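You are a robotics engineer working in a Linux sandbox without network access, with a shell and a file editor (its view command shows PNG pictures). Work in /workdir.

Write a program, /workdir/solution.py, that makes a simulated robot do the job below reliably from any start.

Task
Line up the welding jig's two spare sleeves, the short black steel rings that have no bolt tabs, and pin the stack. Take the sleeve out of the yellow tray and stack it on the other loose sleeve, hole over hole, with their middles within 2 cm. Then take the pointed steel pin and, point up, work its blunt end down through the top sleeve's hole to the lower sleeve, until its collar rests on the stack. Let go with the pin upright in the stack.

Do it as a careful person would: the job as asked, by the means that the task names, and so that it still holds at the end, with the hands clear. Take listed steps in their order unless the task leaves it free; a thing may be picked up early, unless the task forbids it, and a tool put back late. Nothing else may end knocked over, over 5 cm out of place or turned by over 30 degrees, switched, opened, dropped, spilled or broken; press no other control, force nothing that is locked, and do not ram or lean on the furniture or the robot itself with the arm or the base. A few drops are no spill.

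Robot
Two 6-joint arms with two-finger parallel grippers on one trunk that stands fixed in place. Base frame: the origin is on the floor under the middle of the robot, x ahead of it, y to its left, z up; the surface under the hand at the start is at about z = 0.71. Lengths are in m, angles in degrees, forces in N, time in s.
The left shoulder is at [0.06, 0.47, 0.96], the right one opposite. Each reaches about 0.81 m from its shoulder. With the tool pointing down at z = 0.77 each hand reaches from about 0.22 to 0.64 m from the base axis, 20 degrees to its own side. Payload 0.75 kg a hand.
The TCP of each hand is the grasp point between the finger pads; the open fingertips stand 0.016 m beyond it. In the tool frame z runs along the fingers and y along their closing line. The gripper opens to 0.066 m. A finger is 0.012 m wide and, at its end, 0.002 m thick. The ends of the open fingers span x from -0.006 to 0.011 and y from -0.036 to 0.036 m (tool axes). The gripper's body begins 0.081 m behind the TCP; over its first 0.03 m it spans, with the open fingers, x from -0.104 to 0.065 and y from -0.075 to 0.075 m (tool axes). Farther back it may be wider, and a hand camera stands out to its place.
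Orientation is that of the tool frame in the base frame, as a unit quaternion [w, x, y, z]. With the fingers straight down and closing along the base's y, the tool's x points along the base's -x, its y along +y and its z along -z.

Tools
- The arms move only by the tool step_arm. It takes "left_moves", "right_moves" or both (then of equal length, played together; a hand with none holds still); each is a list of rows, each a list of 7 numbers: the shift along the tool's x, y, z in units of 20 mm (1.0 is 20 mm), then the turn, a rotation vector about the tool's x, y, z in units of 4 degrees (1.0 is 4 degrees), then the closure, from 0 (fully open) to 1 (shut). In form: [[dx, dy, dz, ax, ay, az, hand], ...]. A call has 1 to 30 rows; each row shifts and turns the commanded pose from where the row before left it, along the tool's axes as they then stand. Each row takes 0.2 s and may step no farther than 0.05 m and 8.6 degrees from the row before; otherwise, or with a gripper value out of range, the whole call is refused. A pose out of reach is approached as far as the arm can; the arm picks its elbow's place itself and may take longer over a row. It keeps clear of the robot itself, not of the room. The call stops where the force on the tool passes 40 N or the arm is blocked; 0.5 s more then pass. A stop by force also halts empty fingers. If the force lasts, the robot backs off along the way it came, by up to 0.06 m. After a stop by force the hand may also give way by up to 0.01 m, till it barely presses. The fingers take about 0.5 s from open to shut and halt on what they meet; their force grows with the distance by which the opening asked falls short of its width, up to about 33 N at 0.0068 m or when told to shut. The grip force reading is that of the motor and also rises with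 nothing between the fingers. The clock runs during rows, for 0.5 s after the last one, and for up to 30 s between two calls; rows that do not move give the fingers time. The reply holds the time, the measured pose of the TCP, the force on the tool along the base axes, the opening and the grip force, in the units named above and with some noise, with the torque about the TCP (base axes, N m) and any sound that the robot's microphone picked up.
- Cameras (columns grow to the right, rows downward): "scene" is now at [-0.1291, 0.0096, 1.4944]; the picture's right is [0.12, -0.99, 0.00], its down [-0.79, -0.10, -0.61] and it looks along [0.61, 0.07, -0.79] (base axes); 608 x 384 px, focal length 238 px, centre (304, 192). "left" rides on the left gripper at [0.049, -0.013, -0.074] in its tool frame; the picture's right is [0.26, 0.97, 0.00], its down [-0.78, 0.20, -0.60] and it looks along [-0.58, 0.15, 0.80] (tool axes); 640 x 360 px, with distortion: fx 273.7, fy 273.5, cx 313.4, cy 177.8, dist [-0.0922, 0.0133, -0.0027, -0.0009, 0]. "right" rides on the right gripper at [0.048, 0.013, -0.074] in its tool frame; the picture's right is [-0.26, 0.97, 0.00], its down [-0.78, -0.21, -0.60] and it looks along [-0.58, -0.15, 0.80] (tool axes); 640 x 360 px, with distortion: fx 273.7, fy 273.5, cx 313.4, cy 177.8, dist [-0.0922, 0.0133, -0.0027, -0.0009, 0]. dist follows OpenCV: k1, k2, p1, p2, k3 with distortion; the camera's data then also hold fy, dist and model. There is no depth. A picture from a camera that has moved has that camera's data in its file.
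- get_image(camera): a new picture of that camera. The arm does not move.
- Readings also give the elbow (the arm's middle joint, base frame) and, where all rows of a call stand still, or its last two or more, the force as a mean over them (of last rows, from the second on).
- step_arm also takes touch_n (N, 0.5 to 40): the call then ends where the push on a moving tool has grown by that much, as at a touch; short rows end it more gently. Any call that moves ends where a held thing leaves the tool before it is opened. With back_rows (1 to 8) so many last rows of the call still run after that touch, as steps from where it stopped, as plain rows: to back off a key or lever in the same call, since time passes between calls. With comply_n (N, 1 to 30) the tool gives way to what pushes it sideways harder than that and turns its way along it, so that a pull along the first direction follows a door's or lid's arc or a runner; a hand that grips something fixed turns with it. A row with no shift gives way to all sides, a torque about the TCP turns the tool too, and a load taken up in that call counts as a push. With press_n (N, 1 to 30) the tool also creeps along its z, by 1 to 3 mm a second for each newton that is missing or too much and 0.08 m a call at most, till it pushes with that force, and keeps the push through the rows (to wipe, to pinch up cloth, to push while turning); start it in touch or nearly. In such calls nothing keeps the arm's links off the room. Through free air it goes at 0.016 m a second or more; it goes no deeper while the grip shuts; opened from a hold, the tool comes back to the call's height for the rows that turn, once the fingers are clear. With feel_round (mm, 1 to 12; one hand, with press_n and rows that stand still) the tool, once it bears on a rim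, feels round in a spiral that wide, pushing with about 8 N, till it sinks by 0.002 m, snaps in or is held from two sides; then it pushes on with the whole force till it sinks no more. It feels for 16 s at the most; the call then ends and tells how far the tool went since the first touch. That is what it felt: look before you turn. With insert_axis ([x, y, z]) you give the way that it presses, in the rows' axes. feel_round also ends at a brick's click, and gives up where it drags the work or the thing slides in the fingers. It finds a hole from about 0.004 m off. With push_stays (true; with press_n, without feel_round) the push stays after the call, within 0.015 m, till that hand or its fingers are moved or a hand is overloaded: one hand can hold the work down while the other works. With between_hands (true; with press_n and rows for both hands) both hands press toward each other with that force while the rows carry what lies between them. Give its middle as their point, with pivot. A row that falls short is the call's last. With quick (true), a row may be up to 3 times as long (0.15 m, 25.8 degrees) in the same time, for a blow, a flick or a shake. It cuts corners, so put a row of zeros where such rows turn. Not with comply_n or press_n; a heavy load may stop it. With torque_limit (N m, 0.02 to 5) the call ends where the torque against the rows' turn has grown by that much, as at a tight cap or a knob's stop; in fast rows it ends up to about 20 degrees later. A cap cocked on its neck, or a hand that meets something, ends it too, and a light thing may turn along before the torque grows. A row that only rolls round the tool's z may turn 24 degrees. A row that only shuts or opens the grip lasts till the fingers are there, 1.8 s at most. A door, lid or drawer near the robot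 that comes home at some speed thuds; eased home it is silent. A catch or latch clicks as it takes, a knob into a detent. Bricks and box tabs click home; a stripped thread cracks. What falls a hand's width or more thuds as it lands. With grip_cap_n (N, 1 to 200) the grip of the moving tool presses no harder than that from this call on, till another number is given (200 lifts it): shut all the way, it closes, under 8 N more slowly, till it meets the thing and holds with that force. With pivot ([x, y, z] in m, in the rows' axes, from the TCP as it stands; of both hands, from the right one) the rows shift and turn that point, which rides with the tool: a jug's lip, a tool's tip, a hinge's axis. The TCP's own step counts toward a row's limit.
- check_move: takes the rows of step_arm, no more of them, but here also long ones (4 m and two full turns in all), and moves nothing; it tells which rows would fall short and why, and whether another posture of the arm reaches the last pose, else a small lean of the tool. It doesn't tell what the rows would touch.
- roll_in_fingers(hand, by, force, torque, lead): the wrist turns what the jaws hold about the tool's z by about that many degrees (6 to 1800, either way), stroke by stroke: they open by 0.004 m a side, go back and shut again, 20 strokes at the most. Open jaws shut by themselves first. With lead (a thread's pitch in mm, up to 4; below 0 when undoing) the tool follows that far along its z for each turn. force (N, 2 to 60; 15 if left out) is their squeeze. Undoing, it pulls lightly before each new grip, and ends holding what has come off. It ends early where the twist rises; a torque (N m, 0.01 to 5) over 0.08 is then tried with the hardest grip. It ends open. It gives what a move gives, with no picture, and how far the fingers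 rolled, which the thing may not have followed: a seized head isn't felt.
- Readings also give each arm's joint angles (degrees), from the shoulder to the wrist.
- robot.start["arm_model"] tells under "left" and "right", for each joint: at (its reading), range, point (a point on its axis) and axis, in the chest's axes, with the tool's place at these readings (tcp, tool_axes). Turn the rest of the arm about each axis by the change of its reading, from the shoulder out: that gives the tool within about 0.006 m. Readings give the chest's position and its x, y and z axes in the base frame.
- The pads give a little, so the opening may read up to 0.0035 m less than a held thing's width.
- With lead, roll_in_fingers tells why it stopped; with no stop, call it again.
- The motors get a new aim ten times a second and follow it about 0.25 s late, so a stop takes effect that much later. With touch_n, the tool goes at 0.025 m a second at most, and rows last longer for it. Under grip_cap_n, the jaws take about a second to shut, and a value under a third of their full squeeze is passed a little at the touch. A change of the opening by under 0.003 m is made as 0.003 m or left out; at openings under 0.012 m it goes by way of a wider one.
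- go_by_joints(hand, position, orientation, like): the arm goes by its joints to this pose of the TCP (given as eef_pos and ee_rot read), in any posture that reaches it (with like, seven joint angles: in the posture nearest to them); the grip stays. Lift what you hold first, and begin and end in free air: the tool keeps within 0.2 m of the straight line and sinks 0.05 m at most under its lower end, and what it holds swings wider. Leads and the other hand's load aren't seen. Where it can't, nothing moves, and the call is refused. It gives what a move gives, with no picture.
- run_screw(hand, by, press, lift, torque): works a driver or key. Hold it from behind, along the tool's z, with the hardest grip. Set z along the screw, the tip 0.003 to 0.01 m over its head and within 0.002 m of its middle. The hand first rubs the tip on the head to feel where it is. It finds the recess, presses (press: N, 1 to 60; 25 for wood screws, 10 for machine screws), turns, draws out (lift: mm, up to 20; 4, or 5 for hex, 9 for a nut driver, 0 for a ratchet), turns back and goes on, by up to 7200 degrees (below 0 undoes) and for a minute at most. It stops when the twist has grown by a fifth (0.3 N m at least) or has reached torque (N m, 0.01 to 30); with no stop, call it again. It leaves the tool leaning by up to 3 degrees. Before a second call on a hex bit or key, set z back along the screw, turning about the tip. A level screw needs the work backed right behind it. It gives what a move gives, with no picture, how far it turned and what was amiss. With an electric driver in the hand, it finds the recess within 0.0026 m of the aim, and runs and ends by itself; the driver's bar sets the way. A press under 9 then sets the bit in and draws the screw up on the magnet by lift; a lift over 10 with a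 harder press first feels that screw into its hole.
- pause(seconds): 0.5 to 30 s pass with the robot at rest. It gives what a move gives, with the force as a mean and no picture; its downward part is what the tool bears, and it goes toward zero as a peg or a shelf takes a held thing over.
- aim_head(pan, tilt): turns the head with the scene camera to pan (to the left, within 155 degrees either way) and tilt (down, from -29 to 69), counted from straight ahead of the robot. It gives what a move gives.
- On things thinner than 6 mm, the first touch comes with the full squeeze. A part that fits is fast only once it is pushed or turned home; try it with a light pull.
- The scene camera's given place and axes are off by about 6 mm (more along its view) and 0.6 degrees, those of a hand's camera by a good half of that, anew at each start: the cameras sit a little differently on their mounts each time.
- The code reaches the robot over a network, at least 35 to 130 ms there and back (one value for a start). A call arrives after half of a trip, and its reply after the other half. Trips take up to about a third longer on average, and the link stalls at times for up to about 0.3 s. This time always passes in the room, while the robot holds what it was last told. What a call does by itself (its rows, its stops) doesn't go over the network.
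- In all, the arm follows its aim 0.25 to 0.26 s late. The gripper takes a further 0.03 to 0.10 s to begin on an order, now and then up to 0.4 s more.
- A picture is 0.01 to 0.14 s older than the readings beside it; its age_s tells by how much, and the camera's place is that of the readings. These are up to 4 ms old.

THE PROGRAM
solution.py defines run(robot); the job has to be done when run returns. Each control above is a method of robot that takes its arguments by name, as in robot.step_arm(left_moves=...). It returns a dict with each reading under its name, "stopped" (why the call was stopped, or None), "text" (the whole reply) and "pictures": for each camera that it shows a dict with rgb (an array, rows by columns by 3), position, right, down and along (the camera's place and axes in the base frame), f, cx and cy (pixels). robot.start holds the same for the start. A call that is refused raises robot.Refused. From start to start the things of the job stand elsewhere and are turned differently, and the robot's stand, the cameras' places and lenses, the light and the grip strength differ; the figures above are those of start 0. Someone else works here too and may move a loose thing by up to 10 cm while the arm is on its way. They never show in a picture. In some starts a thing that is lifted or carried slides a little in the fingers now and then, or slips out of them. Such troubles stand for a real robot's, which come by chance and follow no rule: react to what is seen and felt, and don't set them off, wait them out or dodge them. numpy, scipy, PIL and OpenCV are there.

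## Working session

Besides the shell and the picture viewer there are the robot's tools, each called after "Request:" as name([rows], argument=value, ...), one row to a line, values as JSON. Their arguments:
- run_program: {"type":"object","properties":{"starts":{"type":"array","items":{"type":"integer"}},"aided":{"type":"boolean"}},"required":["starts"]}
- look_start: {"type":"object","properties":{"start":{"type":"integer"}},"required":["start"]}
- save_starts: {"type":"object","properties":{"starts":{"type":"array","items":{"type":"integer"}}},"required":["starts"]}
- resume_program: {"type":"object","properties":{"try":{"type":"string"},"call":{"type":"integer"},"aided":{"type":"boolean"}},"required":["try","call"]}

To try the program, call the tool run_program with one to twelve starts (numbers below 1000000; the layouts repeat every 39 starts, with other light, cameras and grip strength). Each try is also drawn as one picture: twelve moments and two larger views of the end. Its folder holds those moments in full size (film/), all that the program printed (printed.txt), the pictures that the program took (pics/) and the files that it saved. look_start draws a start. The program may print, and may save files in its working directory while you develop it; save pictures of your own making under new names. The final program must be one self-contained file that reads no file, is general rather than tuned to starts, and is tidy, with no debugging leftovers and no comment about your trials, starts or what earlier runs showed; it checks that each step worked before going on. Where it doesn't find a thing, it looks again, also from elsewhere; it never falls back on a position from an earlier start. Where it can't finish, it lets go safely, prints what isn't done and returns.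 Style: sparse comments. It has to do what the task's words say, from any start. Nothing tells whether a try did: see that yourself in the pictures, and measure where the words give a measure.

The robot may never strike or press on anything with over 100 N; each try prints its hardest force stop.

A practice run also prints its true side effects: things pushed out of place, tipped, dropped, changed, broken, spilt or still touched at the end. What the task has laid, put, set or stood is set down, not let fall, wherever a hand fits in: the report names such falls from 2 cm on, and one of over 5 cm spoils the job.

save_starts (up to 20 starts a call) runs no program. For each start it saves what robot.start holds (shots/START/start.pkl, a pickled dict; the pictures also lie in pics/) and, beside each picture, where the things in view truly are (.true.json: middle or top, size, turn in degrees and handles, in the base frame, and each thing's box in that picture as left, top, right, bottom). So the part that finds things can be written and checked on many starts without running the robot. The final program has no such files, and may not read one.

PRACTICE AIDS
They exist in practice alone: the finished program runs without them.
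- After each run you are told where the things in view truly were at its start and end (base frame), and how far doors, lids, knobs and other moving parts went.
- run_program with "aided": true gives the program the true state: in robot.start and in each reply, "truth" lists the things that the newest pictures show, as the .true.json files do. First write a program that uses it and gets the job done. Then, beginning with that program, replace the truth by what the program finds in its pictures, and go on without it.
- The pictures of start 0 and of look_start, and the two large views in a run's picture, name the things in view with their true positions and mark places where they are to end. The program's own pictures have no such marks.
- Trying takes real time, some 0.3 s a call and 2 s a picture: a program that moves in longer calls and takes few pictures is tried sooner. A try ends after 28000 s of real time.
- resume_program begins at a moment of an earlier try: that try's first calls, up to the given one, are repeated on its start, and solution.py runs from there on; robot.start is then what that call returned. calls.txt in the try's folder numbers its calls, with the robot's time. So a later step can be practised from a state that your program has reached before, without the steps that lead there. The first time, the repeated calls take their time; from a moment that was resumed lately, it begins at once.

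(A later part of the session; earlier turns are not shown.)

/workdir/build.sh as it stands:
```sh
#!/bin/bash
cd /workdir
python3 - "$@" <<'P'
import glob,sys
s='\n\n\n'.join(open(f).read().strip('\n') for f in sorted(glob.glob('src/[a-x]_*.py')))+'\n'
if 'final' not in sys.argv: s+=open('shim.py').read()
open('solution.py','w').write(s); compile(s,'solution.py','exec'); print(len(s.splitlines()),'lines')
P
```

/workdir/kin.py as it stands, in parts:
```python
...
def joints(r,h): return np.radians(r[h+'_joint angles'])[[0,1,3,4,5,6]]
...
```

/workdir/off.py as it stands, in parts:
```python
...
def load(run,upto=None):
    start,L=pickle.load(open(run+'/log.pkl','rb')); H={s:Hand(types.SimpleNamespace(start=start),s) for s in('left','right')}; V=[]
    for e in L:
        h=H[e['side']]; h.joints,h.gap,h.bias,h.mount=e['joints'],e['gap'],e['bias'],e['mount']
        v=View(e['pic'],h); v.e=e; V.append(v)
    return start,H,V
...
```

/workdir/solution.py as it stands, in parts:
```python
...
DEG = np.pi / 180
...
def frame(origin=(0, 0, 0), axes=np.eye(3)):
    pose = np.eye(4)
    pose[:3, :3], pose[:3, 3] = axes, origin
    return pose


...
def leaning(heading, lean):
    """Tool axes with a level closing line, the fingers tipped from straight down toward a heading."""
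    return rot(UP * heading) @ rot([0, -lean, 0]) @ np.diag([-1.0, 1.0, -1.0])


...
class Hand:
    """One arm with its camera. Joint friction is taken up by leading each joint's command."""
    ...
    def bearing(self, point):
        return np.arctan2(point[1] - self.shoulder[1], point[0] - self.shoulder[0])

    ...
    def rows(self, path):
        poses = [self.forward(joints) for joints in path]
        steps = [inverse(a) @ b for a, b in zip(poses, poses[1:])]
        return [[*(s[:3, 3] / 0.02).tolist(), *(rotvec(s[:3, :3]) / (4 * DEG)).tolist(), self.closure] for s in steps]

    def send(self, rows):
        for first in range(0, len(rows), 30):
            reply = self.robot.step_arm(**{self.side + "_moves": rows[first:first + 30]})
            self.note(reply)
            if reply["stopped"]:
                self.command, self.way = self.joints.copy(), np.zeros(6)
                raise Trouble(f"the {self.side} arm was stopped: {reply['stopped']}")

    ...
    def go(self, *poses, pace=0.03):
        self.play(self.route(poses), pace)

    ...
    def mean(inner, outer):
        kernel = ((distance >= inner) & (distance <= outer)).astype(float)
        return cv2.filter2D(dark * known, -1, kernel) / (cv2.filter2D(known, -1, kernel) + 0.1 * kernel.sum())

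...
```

```bash
cd /workdir; cat > t12.py <<'E'
import pickle,sys,numpy as np
np.set_printoptions(suppress=True,linewidth=220,precision=2,formatter={'float':lambda x:'%5.2f'%x})
M=[m for m in pickle.load(open(sys.argv[1]+'/mov.pkl','rb')) if m[0]=='left']
a,b=int(sys.argv[2]),int(sys.argv[3])
for p,m in zip(M,M[1:]):
    if a<=m[6]<=b: print(m[6],m[3],'dc',np.degrees(m[1]-p[1]),'dq',np.degrees(m[2]-p[2]),'off',np.degrees(m[1]-m[2]))
E
python3 t12.py runs/012_start3 26 33
```

```text
26 3 dc [-0.02 -1.95 -0.05  0.00  0.88  0.04] dq [-0.03 -1.62 -0.37 -0.13  1.14  0.32] off [-0.07 -2.41 -0.03  0.66 -0.28 -0.36]
26 10 dc [15.91 -9.44  4.19 -4.63  9.49 13.91] dq [15.63 -9.81  4.11 -4.51  8.84 13.50] off [ 0.22 -2.04  0.04  0.54  0.37  0.05]
27 7 dc [ 0.18  8.49 -4.28  0.26 -4.23  0.13] dq [ 0.31  6.13 -3.57 -0.12 -3.76  0.54] off [ 0.09  0.32 -0.66  0.92 -0.10 -0.36]
27 3 dc [-0.23  1.81 -1.58 -0.24  0.20 -0.21] dq [-0.02  1.95 -1.87 -0.06  0.25 -0.20] off [-0.12  0.18 -0.38  0.75 -0.16 -0.38]
28 2 dc [-0.05  1.74 -2.03 -0.10  1.80  0.35] dq [-0.05  1.76 -1.89 -0.05  1.44  0.18] off [-0.12  0.17 -0.52  0.70  0.21 -0.21]
28 2 dc [ 0.17  0.07 -0.33 -0.07  0.57  0.04] dq [-0.05  0.03 -0.13  0.06  0.24 -0.08] off [ 0.11  0.21 -0.71  0.58  0.54 -0.09]
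28 2 dc [ 0.08  0.05 -0.21 -0.14  0.35  0.10] dq [ 0.02  0.05 -0.39 -0.13  0.79  0.08] off [ 0.16  0.20 -0.54  0.57  0.09 -0.07]
28 2 dc [ 0.04  0.02  0.43  0.00 -0.48  0.04] dq [-0.00  0.01 -0.02 -0.02  0.01  0.01] off [ 0.20  0.21 -0.09  0.59 -0.40 -0.04]
28 2 dc [ 0.06  0.00  0.19  0.23 -0.40  0.06] dq [ 0.08  0.18 -0.07  0.02 -0.03  0.22] off [ 0.18  0.03  0.17  0.80 -0.77 -0.19]
28 2 dc [-0.19  0.00 -0.39 -0.23 -0.04 -0.31] dq [-0.00  0.03  0.03 -0.08 -0.90 -0.27] off [-0.00  0.00 -0.25  0.64  0.10 -0.24]
28 2 dc [-0.06 -0.00 -0.19  0.27  1.02  0.26] dq [ 0.00  0.02 -0.06  0.05  0.79  0.12] off [-0.06 -0.02 -0.38  0.86  0.32 -0.09]
28 2 dc [-0.06  0.00 -0.14  0.01  0.18 -0.22] dq [-0.04 -0.00  0.01  0.06  0.12 -0.02] off [-0.08 -0.01 -0.53  0.81  0.38 -0.30]
28 2 dc [-0.00  0.00 -0.18 -0.24  0.05 -0.02] dq [ 0.01  0.03 -0.02 -0.00 -0.02  0.01] off [-0.09 -0.04 -0.69  0.58  0.44 -0.32]
28 2 dc [-0.01  0.00 -0.21 -0.06  0.14 -0.05] dq [ 0.02  0.02 -0.16 -0.10  0.20  0.06] off [-0.12 -0.07 -0.74  0.61  0.38 -0.44]
28 2 dc [-0.04  0.00 -0.06  0.24 -0.13 -0.07] dq [-0.05  0.01 -0.29  0.05  0.11 -0.12] off [-0.10 -0.08 -0.51  0.81  0.14 -0.40]
28 2 dc [ 0.19  0.00  0.51  0.02 -0.12  0.01] dq [-0.01  0.04 -0.03  0.18  0.00  0.04] off [ 0.10 -0.12  0.03  0.65  0.02 -0.43]
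29 2 dc [ 0.08  0.00  0.96 -0.47 -1.22  0.22] dq [-0.01 -0.03  0.59 -0.38 -0.61 -0.04] off [ 0.19 -0.08  0.40  0.56 -0.59 -0.17]
29 2 dc [ 0.12  0.01  0.43  0.29 -0.68  0.13] dq [ 0.23  0.04  0.44 -0.27 -0.81  0.49] off [ 0.08 -0.11  0.39  1.11 -0.46 -0.52]
29 2 dc [-0.27  0.00 -0.35  0.29  0.26 -0.32] dq [-0.06  0.03  0.02  0.32 -0.04 -0.24] off [-0.13 -0.14  0.02  1.08 -0.16 -0.60]
29 2 dc [-0.06  0.00 -0.15 -0.00  0.26 -0.04] dq [-0.01  0.02 -0.01  0.01 -0.01 -0.01] off [-0.18 -0.16 -0.11  1.08  0.10 -0.63]
29 2 dc [-0.07  0.00 -0.17 -0.01  0.30 -0.03] dq [-0.09  0.02  0.03  0.04 -0.04 -0.11] off [-0.17 -0.17 -0.31  1.03  0.44 -0.55]
29 2 dc [ 0.19  0.00 -0.23 -0.25  0.37  0.22] dq [ 0.01 -0.09 -0.11  0.03  0.74 -0.10] off [ 0.01 -0.09 -0.43  0.76  0.08 -0.23]
29 2 dc [ 0.01  0.00  0.36 -0.06 -0.63  0.10] dq [-0.01  0.02 -0.07  0.00  0.04 -0.01] off [ 0.04 -0.11 -0.01  0.69 -0.59 -0.12]
29 2 dc [ 0.05  0.00  0.12 -0.06 -0.53  0.11] dq [-0.04  0.09 -0.12 -0.04 -0.52  0.08] off [ 0.12 -0.20  0.23  0.67 -0.60 -0.09]
29 2 dc [ 0.08  0.00  0.08 -0.01  0.27  0.03] dq [ 0.04 -0.00  0.31 -0.19 -0.35  0.24] off [ 0.17 -0.20 -0.00  0.86  0.02 -0.30]
29 2 dc [ 0.04 -0.00 -0.56  0.34  0.52 -0.27] dq [-0.00 -0.05 -0.05  0.15  0.34 -0.04] off [ 0.21 -0.15 -0.51  1.04  0.21 -0.52]
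29 2 dc [ 0.06  0.00 -0.16  0.00  0.07 -0.07] dq [-0.01  0.03 -0.09  0.06  0.16 -0.04] off [ 0.28 -0.18 -0.57  0.99  0.12 -0.55]
29 2 dc [ 0.06  0.00 -0.08 -0.25 -0.12 -0.06] dq [ 0.00  0.03 -0.09  0.21  0.07 -0.37] off [ 0.34 -0.21 -0.56  0.53 -0.06 -0.24]
30 2 dc [ 0.06 -0.00  0.50 -0.31 -0.34  0.36] dq [ 0.04  0.02 -0.01 -0.14 -0.17 -0.02] off [ 0.36 -0.23 -0.04  0.36 -0.23  0.14]
30 2 dc [ 0.02  0.00  0.22 -0.18 -0.13  0.22] dq [ 0.07  0.02 -0.06 -0.19 -0.04  0.17] off [ 0.31 -0.25  0.23  0.37 -0.33  0.19]
30 2 dc [-0.20  0.00  0.25 -0.03 -0.06  0.14] dq [ 0.00  0.00  0.06 -0.56 -0.09  0.32] off [ 0.11 -0.25  0.42  0.90 -0.30  0.00]
30 2 dc [-0.04 -0.00  0.14  0.64  0.13  0.06] dq [ 0.01  0.01  0.09  0.44  0.07  0.27] off [ 0.05 -0.27  0.47  1.10 -0.24 -0.21]
30 2 dc [-0.05  0.00  0.03  0.00 -0.11 -0.38] dq [ 0.00 -0.01  0.07 -0.00 -0.05  0.01] off [-0.01 -0.26  0.42  1.10 -0.31 -0.60]
30 2 dc [-0.06  0.00 -0.33  0.00  0.12 -0.21] dq [-0.04  0.03 -0.04  0.19  0.28 -0.14] off [-0.02 -0.29  0.13  0.92 -0.47 -0.67]
30 2 dc [-0.00  0.00 -0.05 -0.35 -0.30 -0.15] dq [-0.00 -0.02  0.04  0.00 -0.09 -0.52] off [-0.02 -0.27  0.04  0.56 -0.68 -0.30]
30 2 dc [-0.02  0.00 -0.08 -0.11 -0.15  0.35] dq [-0.02  0.03  0.03 -0.29 -0.71  0.14] off [-0.02 -0.30 -0.07  0.74 -0.12 -0.09]
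30 2 dc [ 0.17  0.00 -0.16  0.36  0.71  0.13] dq [ 0.00  0.01 -0.02  0.07  0.20  0.34] off [ 0.15 -0.31 -0.22  1.04  0.39 -0.30]
30 2 dc [ 0.04  0.00 -0.17  0.05  0.44 -0.28] dq [ 0.01 -0.03 -0.09  0.09  0.91 -0.11] off [ 0.18 -0.28 -0.29  1.00 -0.08 -0.46]
30 2 dc [ 0.00  0.00  0.01 -0.01 -0.61 -0.03] dq [ 0.00  0.07 -0.59  0.03  0.05 -0.06] off [ 0.18 -0.35  0.30  0.96 -0.75 -0.43]
30 2 dc [-0.00  0.00  0.81 -0.26 -0.44 -0.01] dq [ 0.01 -0.05  0.71 -0.04 -0.72 -0.21] off [ 0.17 -0.30  0.40  0.75 -0.46 -0.23]
31 2 dc [ 0.02 -0.00 -0.42 -0.10  0.19  0.38] dq [ 0.00  0.05  0.08 -0.21 -0.17  0.12] off [ 0.18 -0.36 -0.09  0.86 -0.10  0.02]
31 2 dc [ 0.05 -0.00 -0.32  0.28  0.37  0.15] dq [ 0.01  0.01 -0.01  0.46  0.03  0.16] off [ 0.22 -0.37 -0.41  0.67  0.24  0.02]
31 2 dc [ 0.01  0.00 -0.34 -0.57  0.37 -0.25] dq [ 0.02 -0.00 -0.29 -0.67  0.45 -0.01] off [ 0.20 -0.36 -0.45  0.78  0.16 -0.22]
31 2 dc [ 0.00  0.00 -0.01  0.45 -0.19  0.32] dq [ 0.03  0.02 -0.51  0.24  0.41  0.30] off [ 0.17 -0.38  0.06  0.99 -0.44 -0.20]
31 2 dc [-0.19 -1.64  1.27 -0.01 -1.01 -0.32] dq [ 0.02 -0.03  0.86  0.16 -1.04 -0.06] off [-0.04 -1.99  0.46  0.81 -0.41 -0.45]
31 2 dc [-0.07 -0.44  0.17 -0.38 -0.05 -0.10] dq [-0.07 -0.09  0.34 -0.01 -0.10 -0.47] off [-0.04 -2.34  0.29  0.44 -0.36 -0.08]
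31 2 dc [ 0.00 -0.21 -0.44 -0.11  0.13  0.36] dq [ 0.02 -0.31  0.02 -0.42 -0.04  0.36] off [-0.05 -2.24 -0.17  0.76 -0.18 -0.07]
31 2 dc [ 0.01  0.00  0.32  0.47 -0.23  0.01] dq [-0.03 -0.03  0.03  0.11 -0.22  0.27] off [-0.01 -2.21  0.12  1.11 -0.19 -0.34]
31 2 dc [ 0.23 -0.00  0.04  0.13  0.13 -0.36] dq [ 0.02 -0.02  0.02  0.47  0.09 -0.47] off [ 0.21 -2.19  0.14  0.77 -0.15 -0.23]
31 2 dc [ 0.01 -0.00  0.05 -0.45 -0.20  0.26] dq [ 0.01 -0.01 -0.02 -0.00  0.02  0.01] off [ 0.21 -2.17  0.21  0.32 -0.37  0.03]
31 2 dc [ 0.00  0.00  0.13 -0.28 -0.16  0.09] dq [ 0.02 -0.07  0.48 -0.58 -0.68  0.32] off [ 0.19 -2.10 -0.14  0.63  0.15 -0.21]
31 2 dc [ 0.01 -0.00 -0.56  0.46  0.49 -0.28] dq [ 0.05 -0.02 -0.02  0.04  0.13  0.04] off [ 0.15 -2.08 -0.69  1.05  0.51 -0.52]
32 2 dc [ 0.01  0.00 -0.17  0.16  0.35 -0.05] dq [ 0.01 -0.01 -0.56  0.29  0.95 -0.02] off [ 0.15 -2.08 -0.29  0.93 -0.09 -0.55]
32 2 dc [-0.01  0.00  0.69 -0.31 -0.69 -0.09] dq [ 0.03 -0.06  0.08 -0.13 -0.29 -0.32] off [ 0.11 -2.01  0.32  0.74 -0.49 -0.33]
32 2 dc [-0.23  0.00  0.46  0.25 -0.43  0.32] dq [-0.03 -0.02  0.21  0.29 -0.22 -0.13] off [-0.08 -2.00  0.57  0.70 -0.70  0.13]
32 2 dc [-0.02  0.00  0.25 -0.41 -0.25  0.21] dq [-0.08 -0.05  0.78 -0.17 -0.92  0.38] off [-0.02 -1.95  0.04  0.46 -0.02 -0.05]
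32 2 dc [ 0.23  1.64 -1.23 -0.10  1.22 -0.22] dq [ 0.02  0.01 -0.54 -0.41  0.85 -0.01] off [ 0.19 -0.32 -0.65  0.77  0.35 -0.26]
32 2 dc [ 0.08  0.46 -0.46  0.48  0.34  0.23] dq [ 0.11  0.01 -0.81  0.08  0.74  0.05] off [ 0.17  0.13 -0.30  1.17 -0.05 -0.07]
32 2 dc [-0.20  0.47  0.60  0.22 -0.43  0.00] dq [ 0.00  0.28  0.25  0.51 -0.49  0.12] off [-0.03  0.32  0.05  0.89  0.01 -0.19]
32 2 dc [-0.07  0.04  0.07 -0.49  0.23 -0.34] dq [-0.03  0.06  0.06 -0.26 -0.02 -0.04] off [-0.07  0.29  0.05  0.65  0.26 -0.49]
32 2 dc [-0.02  0.00 -0.34 -0.05  0.21 -0.11] dq [-0.08  0.05 -0.02 -0.01  0.28 -0.68] off [-0.01  0.24 -0.26  0.61  0.20  0.08]
32 2 dc [ 0.20  0.00 -0.11  0.25  0.03  0.51] dq [-0.01  0.12 -0.09  0.01  0.30  0.50] off [ 0.20  0.11 -0.28  0.85 -0.07  0.09]
32 2 dc [ 0.08  0.00 -0.24 -0.23 -0.12  0.03] dq [ 0.15  0.04 -0.27 -0.34  0.04  0.33] off [ 0.12  0.07 -0.25  0.97 -0.23 -0.21]
33 2 dc [-0.23  0.00  0.59  0.29 -0.49 -0.27] dq [-0.03  0.04 -0.04  0.27 -0.29 -0.26] off [-0.08  0.03  0.38  0.98 -0.43 -0.22]
33 2 dc [-0.06  0.00  0.25 -0.33 -0.11  0.23] dq [-0.03  0.01  0.14 -0.25 -0.04  0.46] off [-0.12  0.02  0.48  0.90 -0.49 -0.45]
33 2 dc [-0.01  0.00  0.26  0.24 -0.31 -0.39] dq [-0.06  0.02  0.52  0.20 -0.72 -0.17] off [-0.06  0.01  0.21  0.94 -0.08 -0.67]
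33 2 dc [ 0.20  0.11  0.01 -0.32 -0.11 -0.14] dq [ 0.02  0.02 -0.00 -0.06 -0.00 -0.46] off [ 0.12  0.10  0.22  0.68 -0.19 -0.34]
33 2 dc [ 0.01  0.11  0.02 -0.00 -0.14  0.34] dq [-0.01  0.02 -0.01  0.00 -0.01 -0.01] off [ 0.14  0.19  0.25  0.67 -0.32 -0.00]
33 2 dc [ 0.02  0.10  0.03 -0.00 -0.14  0.14] dq [-0.01  0.05 -0.06  0.06  0.09 -0.04] off [ 0.17  0.24  0.34  0.61 -0.55  0.18]
33 2 dc [ 0.03  0.07  0.09 -0.05 -0.24  0.16] dq [ 0.03  0.11  0.17 -0.20 -0.32  0.68] off [ 0.16  0.20  0.27  0.76 -0.47 -0.34]
33 2 dc [ 0.02  0.12 -0.00  0.24 -0.16 -0.40] dq [-0.00  0.13  0.00  0.20 -0.47 -0.52] off [ 0.19  0.18  0.26  0.80 -0.16 -0.22]
33 2 dc [ 0.00  0.07  0.04 -0.27  0.27  0.27] dq [ 0.05  0.11  0.03 -0.54  0.07  0.37] off [ 0.13  0.14  0.27  1.07  0.05 -0.33]
33 2 dc [-0.24  0.24 -0.33  0.59 -0.23 -0.29] dq [-0.11  0.17  0.09  0.77 -0.15 -0.57] off [ 0.01  0.21 -0.14  0.88 -0.03 -0.06]
33 2 dc [ 0.00  0.26 -0.05 -0.45 -0.24  0.31] dq [-0.01  0.35 -0.10 -0.14  0.05  0.37] off [ 0.02  0.12 -0.09  0.57 -0.32 -0.11]
33 2 dc [ 0.19  0.20  0.41 -0.18 -0.62 -0.28] dq [ 0.02  0.18  0.10 -0.40 -0.34  0.01] off [ 0.19  0.14  0.22  0.79 -0.60 -0.40]
33 2 dc [ 0.02  0.21  0.08  0.39 -0.54 -0.02] dq [-0.02  0.36 -0.05  0.17 -0.28 -0.01] off [ 0.23 -0.01  0.36  1.01 -0.86 -0.41]
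33 2 dc [ 0.04  0.15  0.21  0.03 -0.62 -0.04] dq [ 0.01  0.07  0.33  0.04 -1.25 -0.14] off [ 0.26  0.07  0.23  1.00 -0.23 -0.31]
33 2 dc [ 0.02  0.20 -0.33  0.01  0.48  0.23] dq [ 0.02  0.05  0.06  0.11  0.26  0.18] off [ 0.26  0.22 -0.17  0.90 -0.02 -0.26]
33 2 dc [ 0.01  0.26 -0.09 -0.32  0.00 -0.29] dq [-0.01  0.28 -0.08  0.05  0.05 -0.29] off [ 0.28  0.20 -0.17  0.53 -0.07 -0.26]
33 2 dc [ 0.00  0.22  0.33 -0.12 -0.41  0.27] dq [-0.01  0.35 -0.02  0.05 -0.24 -0.13] off [ 0.29  0.07  0.19  0.35 -0.23  0.14]
33 2 dc [ 0.01  0.18  0.12 -0.15 -0.44  0.13] dq [ 0.11  0.04  0.11 -0.74 -0.32  0.57] off [ 0.19  0.21  0.20  0.94 -0.35 -0.29]
33 2 dc [-0.23  0.21  0.04  0.65 -0.23 -0.27] dq [-0.03  0.32 -0.11  0.52 -0.07 -0.34] off [-0.01  0.10  0.34  1.07 -0.51 -0.22]
33 2 dc [-0.06  0.15  0.18  0.02 -0.44  0.24] dq [-0.05  0.09  0.12  0.05 -0.40  0.17] off [-0.02  0.15  0.39  1.03 -0.55 -0.14]
33 2 dc [-0.01  0.18  0.09 -0.26 -0.21 -0.26] dq [-0.04  0.13  0.17  0.10 -0.30 -0.09] off [ 0.01  0.20  0.31  0.67 -0.45 -0.31]
33 2 dc [ 0.19  0.24 -0.34 -0.14 -0.15 -0.03] dq [ 0.02  0.11 -0.19 -0.10  0.11  0.07] off [ 0.18  0.34  0.17  0.64 -0.72 -0.41]
33 2 dc [ 0.02  0.15  0.45 -0.05 -0.26 -0.05] dq [ 0.01  0.00  0.12  0.02 -0.63 -0.41] off [ 0.20  0.49  0.50  0.57 -0.35 -0.05]
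33 2 dc [-0.00  0.15  0.06 -0.01  0.42  0.37] dq [ 0.10 -0.02  0.07 -0.38 -0.07  0.72] off [ 0.09  0.65  0.50  0.95  0.14 -0.41]
33 2 dc [-0.23  0.18 -0.00  0.44  0.37 -0.37] dq [-0.18 -0.01  0.00  0.72  0.29 -0.75] off [ 0.04  0.84  0.49  0.67  0.22 -0.02]
```

```bash
cd /workdir; cat > exp1.py <<'E'

def run(robot):
    np.set_printoptions(suppress=True,linewidth=250,precision=2,formatter={'float':lambda x:'%5.2f'%x})
    hand, other = Hand(robot, "left"), Hand(robot, "right")
    other.go(frame((0.3, 0.4 * other.mirror, 1.0), leaning(0, 0)))
    p=np.array([.42,-.02,.86]); hand.go(frame(p,leaning(hand.bearing(p),22*DEG)))
    def cmd(*cs,rest=1):
        path=[hand.command]+list(cs); hand.command=path[-1]; hand.send(hand.rows(path+path[-1:]*rest))
    offs=[]
    for s in (1,-1,1,-1):
        cmd(*[hand.command+s*k*np.array([.3,.8,.5,.5,.5,.5])*DEG for k in range(1,7)]); offs.append(hand.command-hand.joints); print('off',np.degrees(offs[-1]))
    mid=np.mean(offs,0); half=(offs[2]-offs[3])/2; print('mid',np.degrees(mid),'half',np.degrees(half))
    cmd(hand.joints+mid)
    H=np.array([.17,1.2,.45,.28,.5,.3])*DEG
    out=[]
    for mask in ([1,0,1,0,0,1],[0,1,0,1,0,0],[0,0,0,0,1,0]):
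      for hold in (1,2):
        for a in (1.0,1.3,1.6,2,2.5,3,4):
            R=[]
            for s in (1,1,-1,-1):
                q=hand.joints.copy(); c=q+mid
                cmd(*[c+s*a*H*mask]*hold,c); R.append(s*np.degrees(hand.joints-q))
            R=np.array(R); print(hold,a,' | '.join(str(R[:,j]) for j in range(6) if mask[j]),'other %.2f'%np.abs(R[:,np.array(mask)==0]).max())
E
./build.sh final; cat exp1.py >> solution.py
```

```text
850 lines
```

Request:
run_program(starts=[3], aided=true)

```text
start 3: the program crashed; ended at 113 s after 85 calls; force stops 0; side effects: none; picture: runs/013_start3/film.png
truly, at the start (base frame, m): spare bush middle [0.28, 0.18, 0.729], turned -90.0 degrees; spare bush middle [0.379, 0.036, 0.725], turned 108.0 degrees; locating pin middle [0.48, 0.13, 0.75], turned -90.0 degrees; shim middle [0.45, -0.265, 0.711], turned -65.0 degrees; pin tray middle [0.3, 0.18, 0.727], turned -90.0 degrees; gusset bracket middle [0.6, 0.15, 0.728], turned -78.0 degrees; shim middle [0.56, -0.325, 0.712], turned -125.0 degrees; gusset bracket middle [0.5, 0.69, 0.758], turned -90.0 degrees; front right hand clamp middle [0.723, -0.119, 1.195], turned to -0.0 degrees (shut 0.0, open 75.0)
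truly, at the end (base frame, m): spare bush middle [0.28, 0.18, 0.729], turned -90.0 degrees; spare bush middle [0.33, -0.045, 0.725], turned 107.0 degrees; locating pin middle [0.48, 0.13, 0.75], turned -90.0 degrees; pin tray middle [0.3, 0.18, 0.727], turned -90.0 degrees; shim middle [0.45, -0.265, 0.711], turned -65.0 degrees; gusset bracket middle [0.6, 0.15, 0.728], turned -78.0 degrees; shim middle [0.56, -0.325, 0.712], turned -125.0 degrees
truly, parts that move: front right hand clamp turns from 0 (shut) to 75 (open) degrees: -0 at the start, -0 to -0 on the way, -0 at the end
[ 0.01  0.20  0.26  0.11] | [ 0.18 -0.04 -0.09 -0.14] other 0.38
1 2 [ 0.03  0.02  0.03 -0.00] | [-0.05 -0.17  0.38  0.04] | [ 0.02 -0.00  0.10 -0.00] other 0.34
1 2.5 [ 0.13  0.07  0.03  0.06] | [ 0.14  0.25  0.28  0.25] | [ 0.12  0.06  0.30  0.43] other 0.24
1 3 [ 0.15  0.20  0.09  0.08] | [ 0.25  0.18  0.25  0.11] | [ 0.30  0.11  0.26  0.02] other 0.14
1 4 [ 0.24  0.21  0.14  0.05] | [ 0.13  0.46  0.03  0.69] | [ 0.26  0.10  0.36  0.10] other 0.28
2 1.0 [ 0.11  0.04 -0.03  0.03] | [-0.17 -0.11  0.18  0.15] | [ 0.12  0.08 -0.06 -0.07] other 0.20
2 1.3 [ 0.14  0.03 -0.02  0.01] | [-0.05  0.17  0.34  0.24] | [ 0.15 -0.08 -0.06  0.12] other 0.15
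2 1.6 [ 0.14  0.08  0.08  0.05] | [ 0.09  0.36  0.05  0.21] | [ 0.16  0.12  0.08  0.09] other 0.36
2 2 [ 0.13  0.10  0.11  0.08] | [ 0.30  0.34  0.13  0.47] | [ 0.05  0.07 -0.06  0.03] other 0.23
2 2.5 [ 0.22  0.14  0.13  0.10] | [ 0.05  0.09  0.09 -0.17] | [ 0.24  0.03  0.09  0.11] other 0.30
2 3 [ 0.22  0.20  0.14  0.17] | [ 0.76  0.36  0.28  0.42] | [ 0.13  0.22  0.02  0.32] other 0.23
2 4 [ 0.15  0.25  0.13  0.14] | [ 0.07  0.38  0.31  0.43] | [ 0.14  0.43  0.08  0.17] other 0.26
1 1.0 [ 0.02 -0.02  0.02  0.00] | [-0.22  0.07  0.01  0.16] other 0.59
1 1.3 [ 0.00 -0.00 -0.00 -0.01] | [-0.20  0.01  0.04  0.11] other 0.37
1 1.6 [ 0.14  0.12  0.07  0.01] | [ 0.07  0.12  0.18  0.06] other 0.42
1 2 [ 0.24  0.37  0.35  0.24] | [ 0.25 -0.17  0.04  0.24] other 0.29
1 2.5 [ 0.48  0.52  0.69  0.71] | [ 0.17  0.19  0.03  0.04] other 0.20
Traceback (most recent call last):
  File "solution.py", line 872, in run
    cmd(*[c+s*a*H*mask]*hold,c); R.append(s*np.degrees(hand.joints-q))
    ~~~^^^^^^^^^^^^^^^^^^^^^^^^
  File "solution.py", line 858, in cmd
    path=[hand.command]+list(cs); hand.command=path[-1]; hand.send(hand.rows(path+path[-1:]*rest))
                                                         ~~~~~~~~~^^^^^^^^^^^^^^^^^^^^^^^^^^^^^^^^
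  File "solution.py", line 400, in send
    reply = self.robot.step_arm(**{self.side + "_moves": rows[first:first + 30]})
Refused: row 1 steps farther than a row can; nothing moved
```

```bash
cd /workdir; cat runs/013*/printed.txt
```

```text
off [ 0.15  0.33  0.42  1.16  0.03 -0.28]
off [-0.10 -2.30 -0.29  0.52 -0.35 -0.28]
off [ 0.36  0.31  0.38  0.83  0.10 -0.16]
off [-0.10 -2.48 -0.02  0.76 -0.61 -0.48]
mid [ 0.08 -1.03  0.12  0.82 -0.21 -0.30] half [ 0.23  1.40  0.20  0.04  0.35  0.16]
1 1.0 [-0.02 -0.01 -0.02  0.01] | [ 0.27  0.10  0.08  0.08] | [ 0.01 -0.07 -0.04 -0.14] other 0.28
1 1.3 [ 0.03 -0.01  0.00 -0.02] | [ 0.21 -0.12  0.03 -0.00] | [ 0.14 -0.04  0.00 -0.01] other 0.22
1 1.6 [ 0.04  0.06  0.01  0.00] | [ 0.01  0.20  0.26  0.11] | [ 0.18 -0.04 -0.09 -0.14] other 0.38
1 2 [ 0.03  0.02  0.03 -0.00] | [-0.05 -0.17  0.38  0.04] | [ 0.02 -0.00  0.10 -0.00] other 0.34
1 2.5 [ 0.13  0.07  0.03  0.06] | [ 0.14  0.25  0.28  0.25] | [ 0.12  0.06  0.30  0.43] other 0.24
1 3 [ 0.15  0.20  0.09  0.08] | [ 0.25  0.18  0.25  0.11] | [ 0.30  0.11  0.26  0.02] other 0.14
1 4 [ 0.24  0.21  0.14  0.05] | [ 0.13  0.46  0.03  0.69] | [ 0.26  0.10  0.36  0.10] other 0.28
2 1.0 [ 0.11  0.04 -0.03  0.03] | [-0.17 -0.11  0.18  0.15] | [ 0.12  0.08 -0.06 -0.07] other 0.20
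2 1.3 [ 0.14  0.03 -0.02  0.01] | [-0.05  0.17  0.34  0.24] | [ 0.15 -0.08 -0.06  0.12] other 0.15
2 1.6 [ 0.14  0.08  0.08  0.05] | [ 0.09  0.36  0.05  0.21] | [ 0.16  0.12  0.08  0.09] other 0.36
2 2 [ 0.13  0.10  0.11  0.08] | [ 0.30  0.34  0.13  0.47] | [ 0.05  0.07 -0.06  0.03] other 0.23
2 2.5 [ 0.22  0.14  0.13  0.10] | [ 0.05  0.09  0.09 -0.17] | [ 0.24  0.03  0.09  0.11] other 0.30
2 3 [ 0.22  0.20  0.14  0.17] | [ 0.76  0.36  0.28  0.42] | [ 0.13  0.22  0.02  0.32] other 0.23
2 4 [ 0.15  0.25  0.13  0.14] | [ 0.07  0.38  0.31  0.43] | [ 0.14  0.43  0.08  0.17] other 0.26
1 1.0 [ 0.02 -0.02  0.02  0.00] | [-0.22  0.07  0.01  0.16] other 0.59
1 1.3 [ 0.00 -0.00 -0.00 -0.01] | [-0.20  0.01  0.04  0.11] other 0.37
1 1.6 [ 0.14  0.12  0.07  0.01] | [ 0.07  0.12  0.18  0.06] other 0.42
1 2 [ 0.24  0.37  0.35  0.24] | [ 0.25 -0.17  0.04  0.24] other 0.29
1 2.5 [ 0.48  0.52  0.69  0.71] | [ 0.17  0.19  0.03  0.04] other 0.20
Traceback (most recent call last):
  File "solution.py", line 872, in run
    cmd(*[c+s*a*H*mask]*hold,c); R.append(s*np.degrees(hand.joints-q))
    ~~~^^^^^^^^^^^^^^^^^^^^^^^^
  File "solution.py", line 858, in cmd
    path=[hand.command]+list(cs); hand.command=path[-1]; hand.send(hand.rows(path+path[-1:]*rest))
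                                                         ~~~~~~~~~^^^^^^^^^^^^^^^^^^^^^^^^^^^^^^^^
  File "solution.py", line 400, in send
    reply = self.robot.step_arm(**{self.side + "_moves": rows[first:first + 30]})
Refused: row 1 steps farther than a row can; nothing moved
```

```bash
cd /workdir; cat > exp1.py <<'E'

def run(robot):
    np.set_printoptions(suppress=True,linewidth=300,precision=2,formatter={'float':lambda x:'%3.0f'%(100*x)})
    hand, other = Hand(robot, "left"), Hand(robot, "right")
    print(np.degrees(hand.joints-hand.zero))
    other.go(frame((0.3, 0.4 * other.mirror, 1.0), leaning(0, 0)))
    p=np.array([.42,-.02,.86]); hand.go(frame(p,leaning(hand.bearing(p),22*DEG)))
    def cmd(*cs,rest=1):
        path=[hand.command]+list(cs); hand.command=path[-1]; hand.send(hand.rows(path+path[-1:]*rest))
    offs=[]
    for s in (1,-1,1,-1):
        cmd(*[hand.command+s*k*np.array([.3,.8,.5,.5,.5,.5])*DEG for k in range(1,7)]); offs.append(hand.command-hand.joints); print('off',np.degrees(offs[-1]))
    mid=np.mean(offs,0)
    cmd(hand.joints+mid,rest=20)
    for j,st in ((4,.06),(2,.06),(0,.025),(3,.05)):
        for s in (1,-1):
            q0=hand.joints.copy(); Q=[];U=[]
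            for k in range(26):
                cmd(hand.command+np.eye(6)[j]*s*st*DEG); Q.append(np.degrees(hand.joints-q0)); U.append(np.degrees(hand.command-hand.joints-mid)[j])
            Q=np.array(Q); print('joint',j,s,'others',np.ptp(Q,axis=0)); print(' q',Q[:,j]); print(' u',np.array(U))
        cmd(hand.joints+mid,rest=5)
E
./build.sh final; cat exp1.py >> solution.py
```

```text
850 lines
```

Request:
run_program(starts=[1], aided=true)

```text
start 1: the program ran to its end; ended at 233 s after 219 calls; force stops 0; side effects: none; picture: runs/014_start1/film.png
truly, at the start (base frame, m): spare bush middle [0.33, 0.23, 0.729], turned -90.0 degrees; spare bush middle [0.498, 0.009, 0.725], turned -25.0 degrees; locating pin middle [0.53, 0.18, 0.75], turned -90.0 degrees; pin tray middle [0.35, 0.23, 0.727], turned -90.0 degrees; shim middle [0.5, -0.215, 0.711], turned -65.0 degrees; gusset bracket middle [0.65, 0.2, 0.728], turned -78.0 degrees
truly, at the end (base frame, m): spare bush middle [0.33, 0.23, 0.729], turned -90.0 degrees; spare bush middle [0.498, 0.009, 0.725], turned -25.0 degrees; locating pin middle [0.53, 0.18, 0.75], turned -90.0 degrees; shim middle [0.5, -0.215, 0.711], turned -65.0 degrees; pin tray middle [0.35, 0.23, 0.727], turned -90.0 degrees; shim middle [0.61, -0.275, 0.712], turned -125.0 degrees; gusset bracket middle [0.65, 0.2, 0.728], turned -78.0 degrees
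[  4  -5   4   2  -3  -1]
off [ 15  24  68  51 -23 -22]
off [-11 -210  -9  26 -65 -21]
off [ 18  10  95  54 -25 -19]
off [ -3 -229  12   1 -80 -12]
joint 4 1 others [  7  14  43  24 178  17]
 q [  7  53  57  52  55  55  54  54  55  50  69  81  82  83  77  74  84 177 185 177 175 175 176 174 173 184]
 u [ 41   2   3  14  18  24  31  37  42  53  40  34  39  43  56  65  61 -26 -28 -14  -6  -0   5  13  20  14]
joint 4 -1 others [  4   7  30  11 160   9]
 q [ -2  -3  -3  -2  -1 -15 -11  -7 -24 -25 -25 -27 -28 -28 -41 -37 -83 -83 -84 -84 -84 -84 -86 -82 -155 -161]
 u [ 10   6  -1  -8 -14  -6 -16 -27 -15 -20 -26 -30 -35 -41 -35 -45  -4 -10 -15 -21 -27 -33 -37 -47  19  20]
joint 2 1 others [  8  25 158  40  50  20]
 q [ -1   8  14  12  22  22  13  17  67  71  69  83  82  84  86  86  97 101 106 124 130 150 150 154 158 155]
 u [  9   6   6  14  10  16  31  33 -11  -8  -0  -9  -2   2   6  12   8  10  10  -2  -2 -16 -10  -8  -6   3]
joint 2 -1 others [  5  10 146  11  69  15]
 q [  4   6   6   3 -10  -4 -23 -27 -29 -37 -35 -48 -79 -72 -76 -81 -80 -90 -99 -98 -106 -103 -112 -127 -135 -139]
 u [ -7 -15 -21 -24 -17 -29 -16 -18 -22 -19 -28 -21   4  -9 -11 -12 -19 -15 -12 -19 -17 -26 -23 -14 -12 -13]
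joint 0 1 others [ 63  18  55  20  70  47]
 q [ -0   1   1   6  11  11  12  19  18  18  20  33  36  35  37  37  38  39  53  55  55  55  56  57  62  63]
 u [  5   7   9   7   4   6   7   3   7   9   9  -1  -1   2   3   5   7   8  -4  -3  -1   2   4   5   2   4]
joint 0 -1 others [ 58  17  48  29  79  34]
 q [  1   2   2   3   3   4   3   3   3   1  -3  -4  -8 -11 -12 -14 -17 -20 -24 -30 -31 -37 -39 -40 -53 -53]
 u [  1  -3  -6  -9 -11 -15 -17 -19 -21 -22 -21 -22 -20 -20 -22 -22 -22 -21 -20 -16 -17 -14 -14 -16  -5  -8]
joint 3 1 others [  6  17  26 104  34  20]
 q [ -0  -0   5   5   5   5   5  47  47  47  47  47  47  53  53  53  97  97 102 102 102 104 104 104 104 104]
 u [ -0   5   5  10  15  20  25 -12  -8  -2   2   7  12  12  17  22 -17 -12 -13  -8  -3   1   6  11  16  21]
joint 3 -1 others [  5  11  18  88  14  16]
 q [  0   0   0   0   0   1   1   1 -26 -26 -26 -26 -26 -26 -29 -29 -29 -45 -58 -58 -58 -74 -74 -74 -87 -87]
 u [ 16  11   6   1  -4  -9 -15 -20   2  -3  -8 -13 -18 -23 -25 -30 -35 -24 -16 -21 -26 -15 -20 -25 -17 -22]
```

```bash
cd /workdir; cat runs/014*/printed.txt
```

```text
[  4  -5   4   2  -3  -1]
off [ 15  24  68  51 -23 -22]
off [-11 -210  -9  26 -65 -21]
off [ 18  10  95  54 -25 -19]
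off [ -3 -229  12   1 -80 -12]
joint 4 1 others [  7  14  43  24 178  17]
 q [  7  53  57  52  55  55  54  54  55  50  69  81  82  83  77  74  84 177 185 177 175 175 176 174 173 184]
 u [ 41   2   3  14  18  24  31  37  42  53  40  34  39  43  56  65  61 -26 -28 -14  -6  -0   5  13  20  14]
joint 4 -1 others [  4   7  30  11 160   9]
 q [ -2  -3  -3  -2  -1 -15 -11  -7 -24 -25 -25 -27 -28 -28 -41 -37 -83 -83 -84 -84 -84 -84 -86 -82 -155 -161]
 u [ 10   6  -1  -8 -14  -6 -16 -27 -15 -20 -26 -30 -35 -41 -35 -45  -4 -10 -15 -21 -27 -33 -37 -47  19  20]
joint 2 1 others [  8  25 158  40  50  20]
 q [ -1   8  14  12  22  22  13  17  67  71  69  83  82  84  86  86  97 101 106 124 130 150 150 154 158 155]
 u [  9   6   6  14  10  16  31  33 -11  -8  -0  -9  -2   2   6  12   8  10  10  -2  -2 -16 -10  -8  -6   3]
joint 2 -1 others [  5  10 146  11  69  15]
 q [  4   6   6   3 -10  -4 -23 -27 -29 -37 -35 -48 -79 -72 -76 -81 -80 -90 -99 -98 -106 -103 -112 -127 -135 -139]
 u [ -7 -15 -21 -24 -17 -29 -16 -18 -22 -19 -28 -21   4  -9 -11 -12 -19 -15 -12 -19 -17 -26 -23 -14 -12 -13]
joint 0 1 others [ 63  18  55  20  70  47]
 q [ -0   1   1   6  11  11  12  19  18  18  20  33  36  35  37  37  38  39  53  55  55  55  56  57  62  63]
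 u [  5   7   9   7   4   6   7   3   7   9   9  -1  -1   2   3   5   7   8  -4  -3  -1   2   4   5   2   4]
joint 0 -1 others [ 58  17  48  29  79  34]
 q [  1   2   2   3   3   4   3   3   3   1  -3  -4  -8 -11 -12 -14 -17 -20 -24 -30 -31 -37 -39 -40 -53 -53]
 u [  1  -3  -6  -9 -11 -15 -17 -19 -21 -22 -21 -22 -20 -20 -22 -22 -22 -21 -20 -16 -17 -14 -14 -16  -5  -8]
joint 3 1 others [  6  17  26 104  34  20]
 q [ -0  -0   5   5   5   5   5  47  47  47  47  47  47  53  53  53  97  97 102 102 102 104 104 104 104 104]
 u [ -0   5   5  10  15  20  25 -12  -8  -2   2   7  12  12  17  22 -17 -12 -13  -8  -3   1   6  11  16  21]
joint 3 -1 others [  5  11  18  88  14  16]
 q [  0   0   0   0   0   1   1   1 -26 -26 -26 -26 -26 -26 -29 -29 -29 -45 -58 -58 -58 -74 -74 -74 -87 -87]
 u [ 16  11   6   1  -4  -9 -15 -20   2  -3  -8 -13 -18 -23 -25 -30 -35 -24 -16 -21 -26 -15 -20 -25 -17 -22]
```

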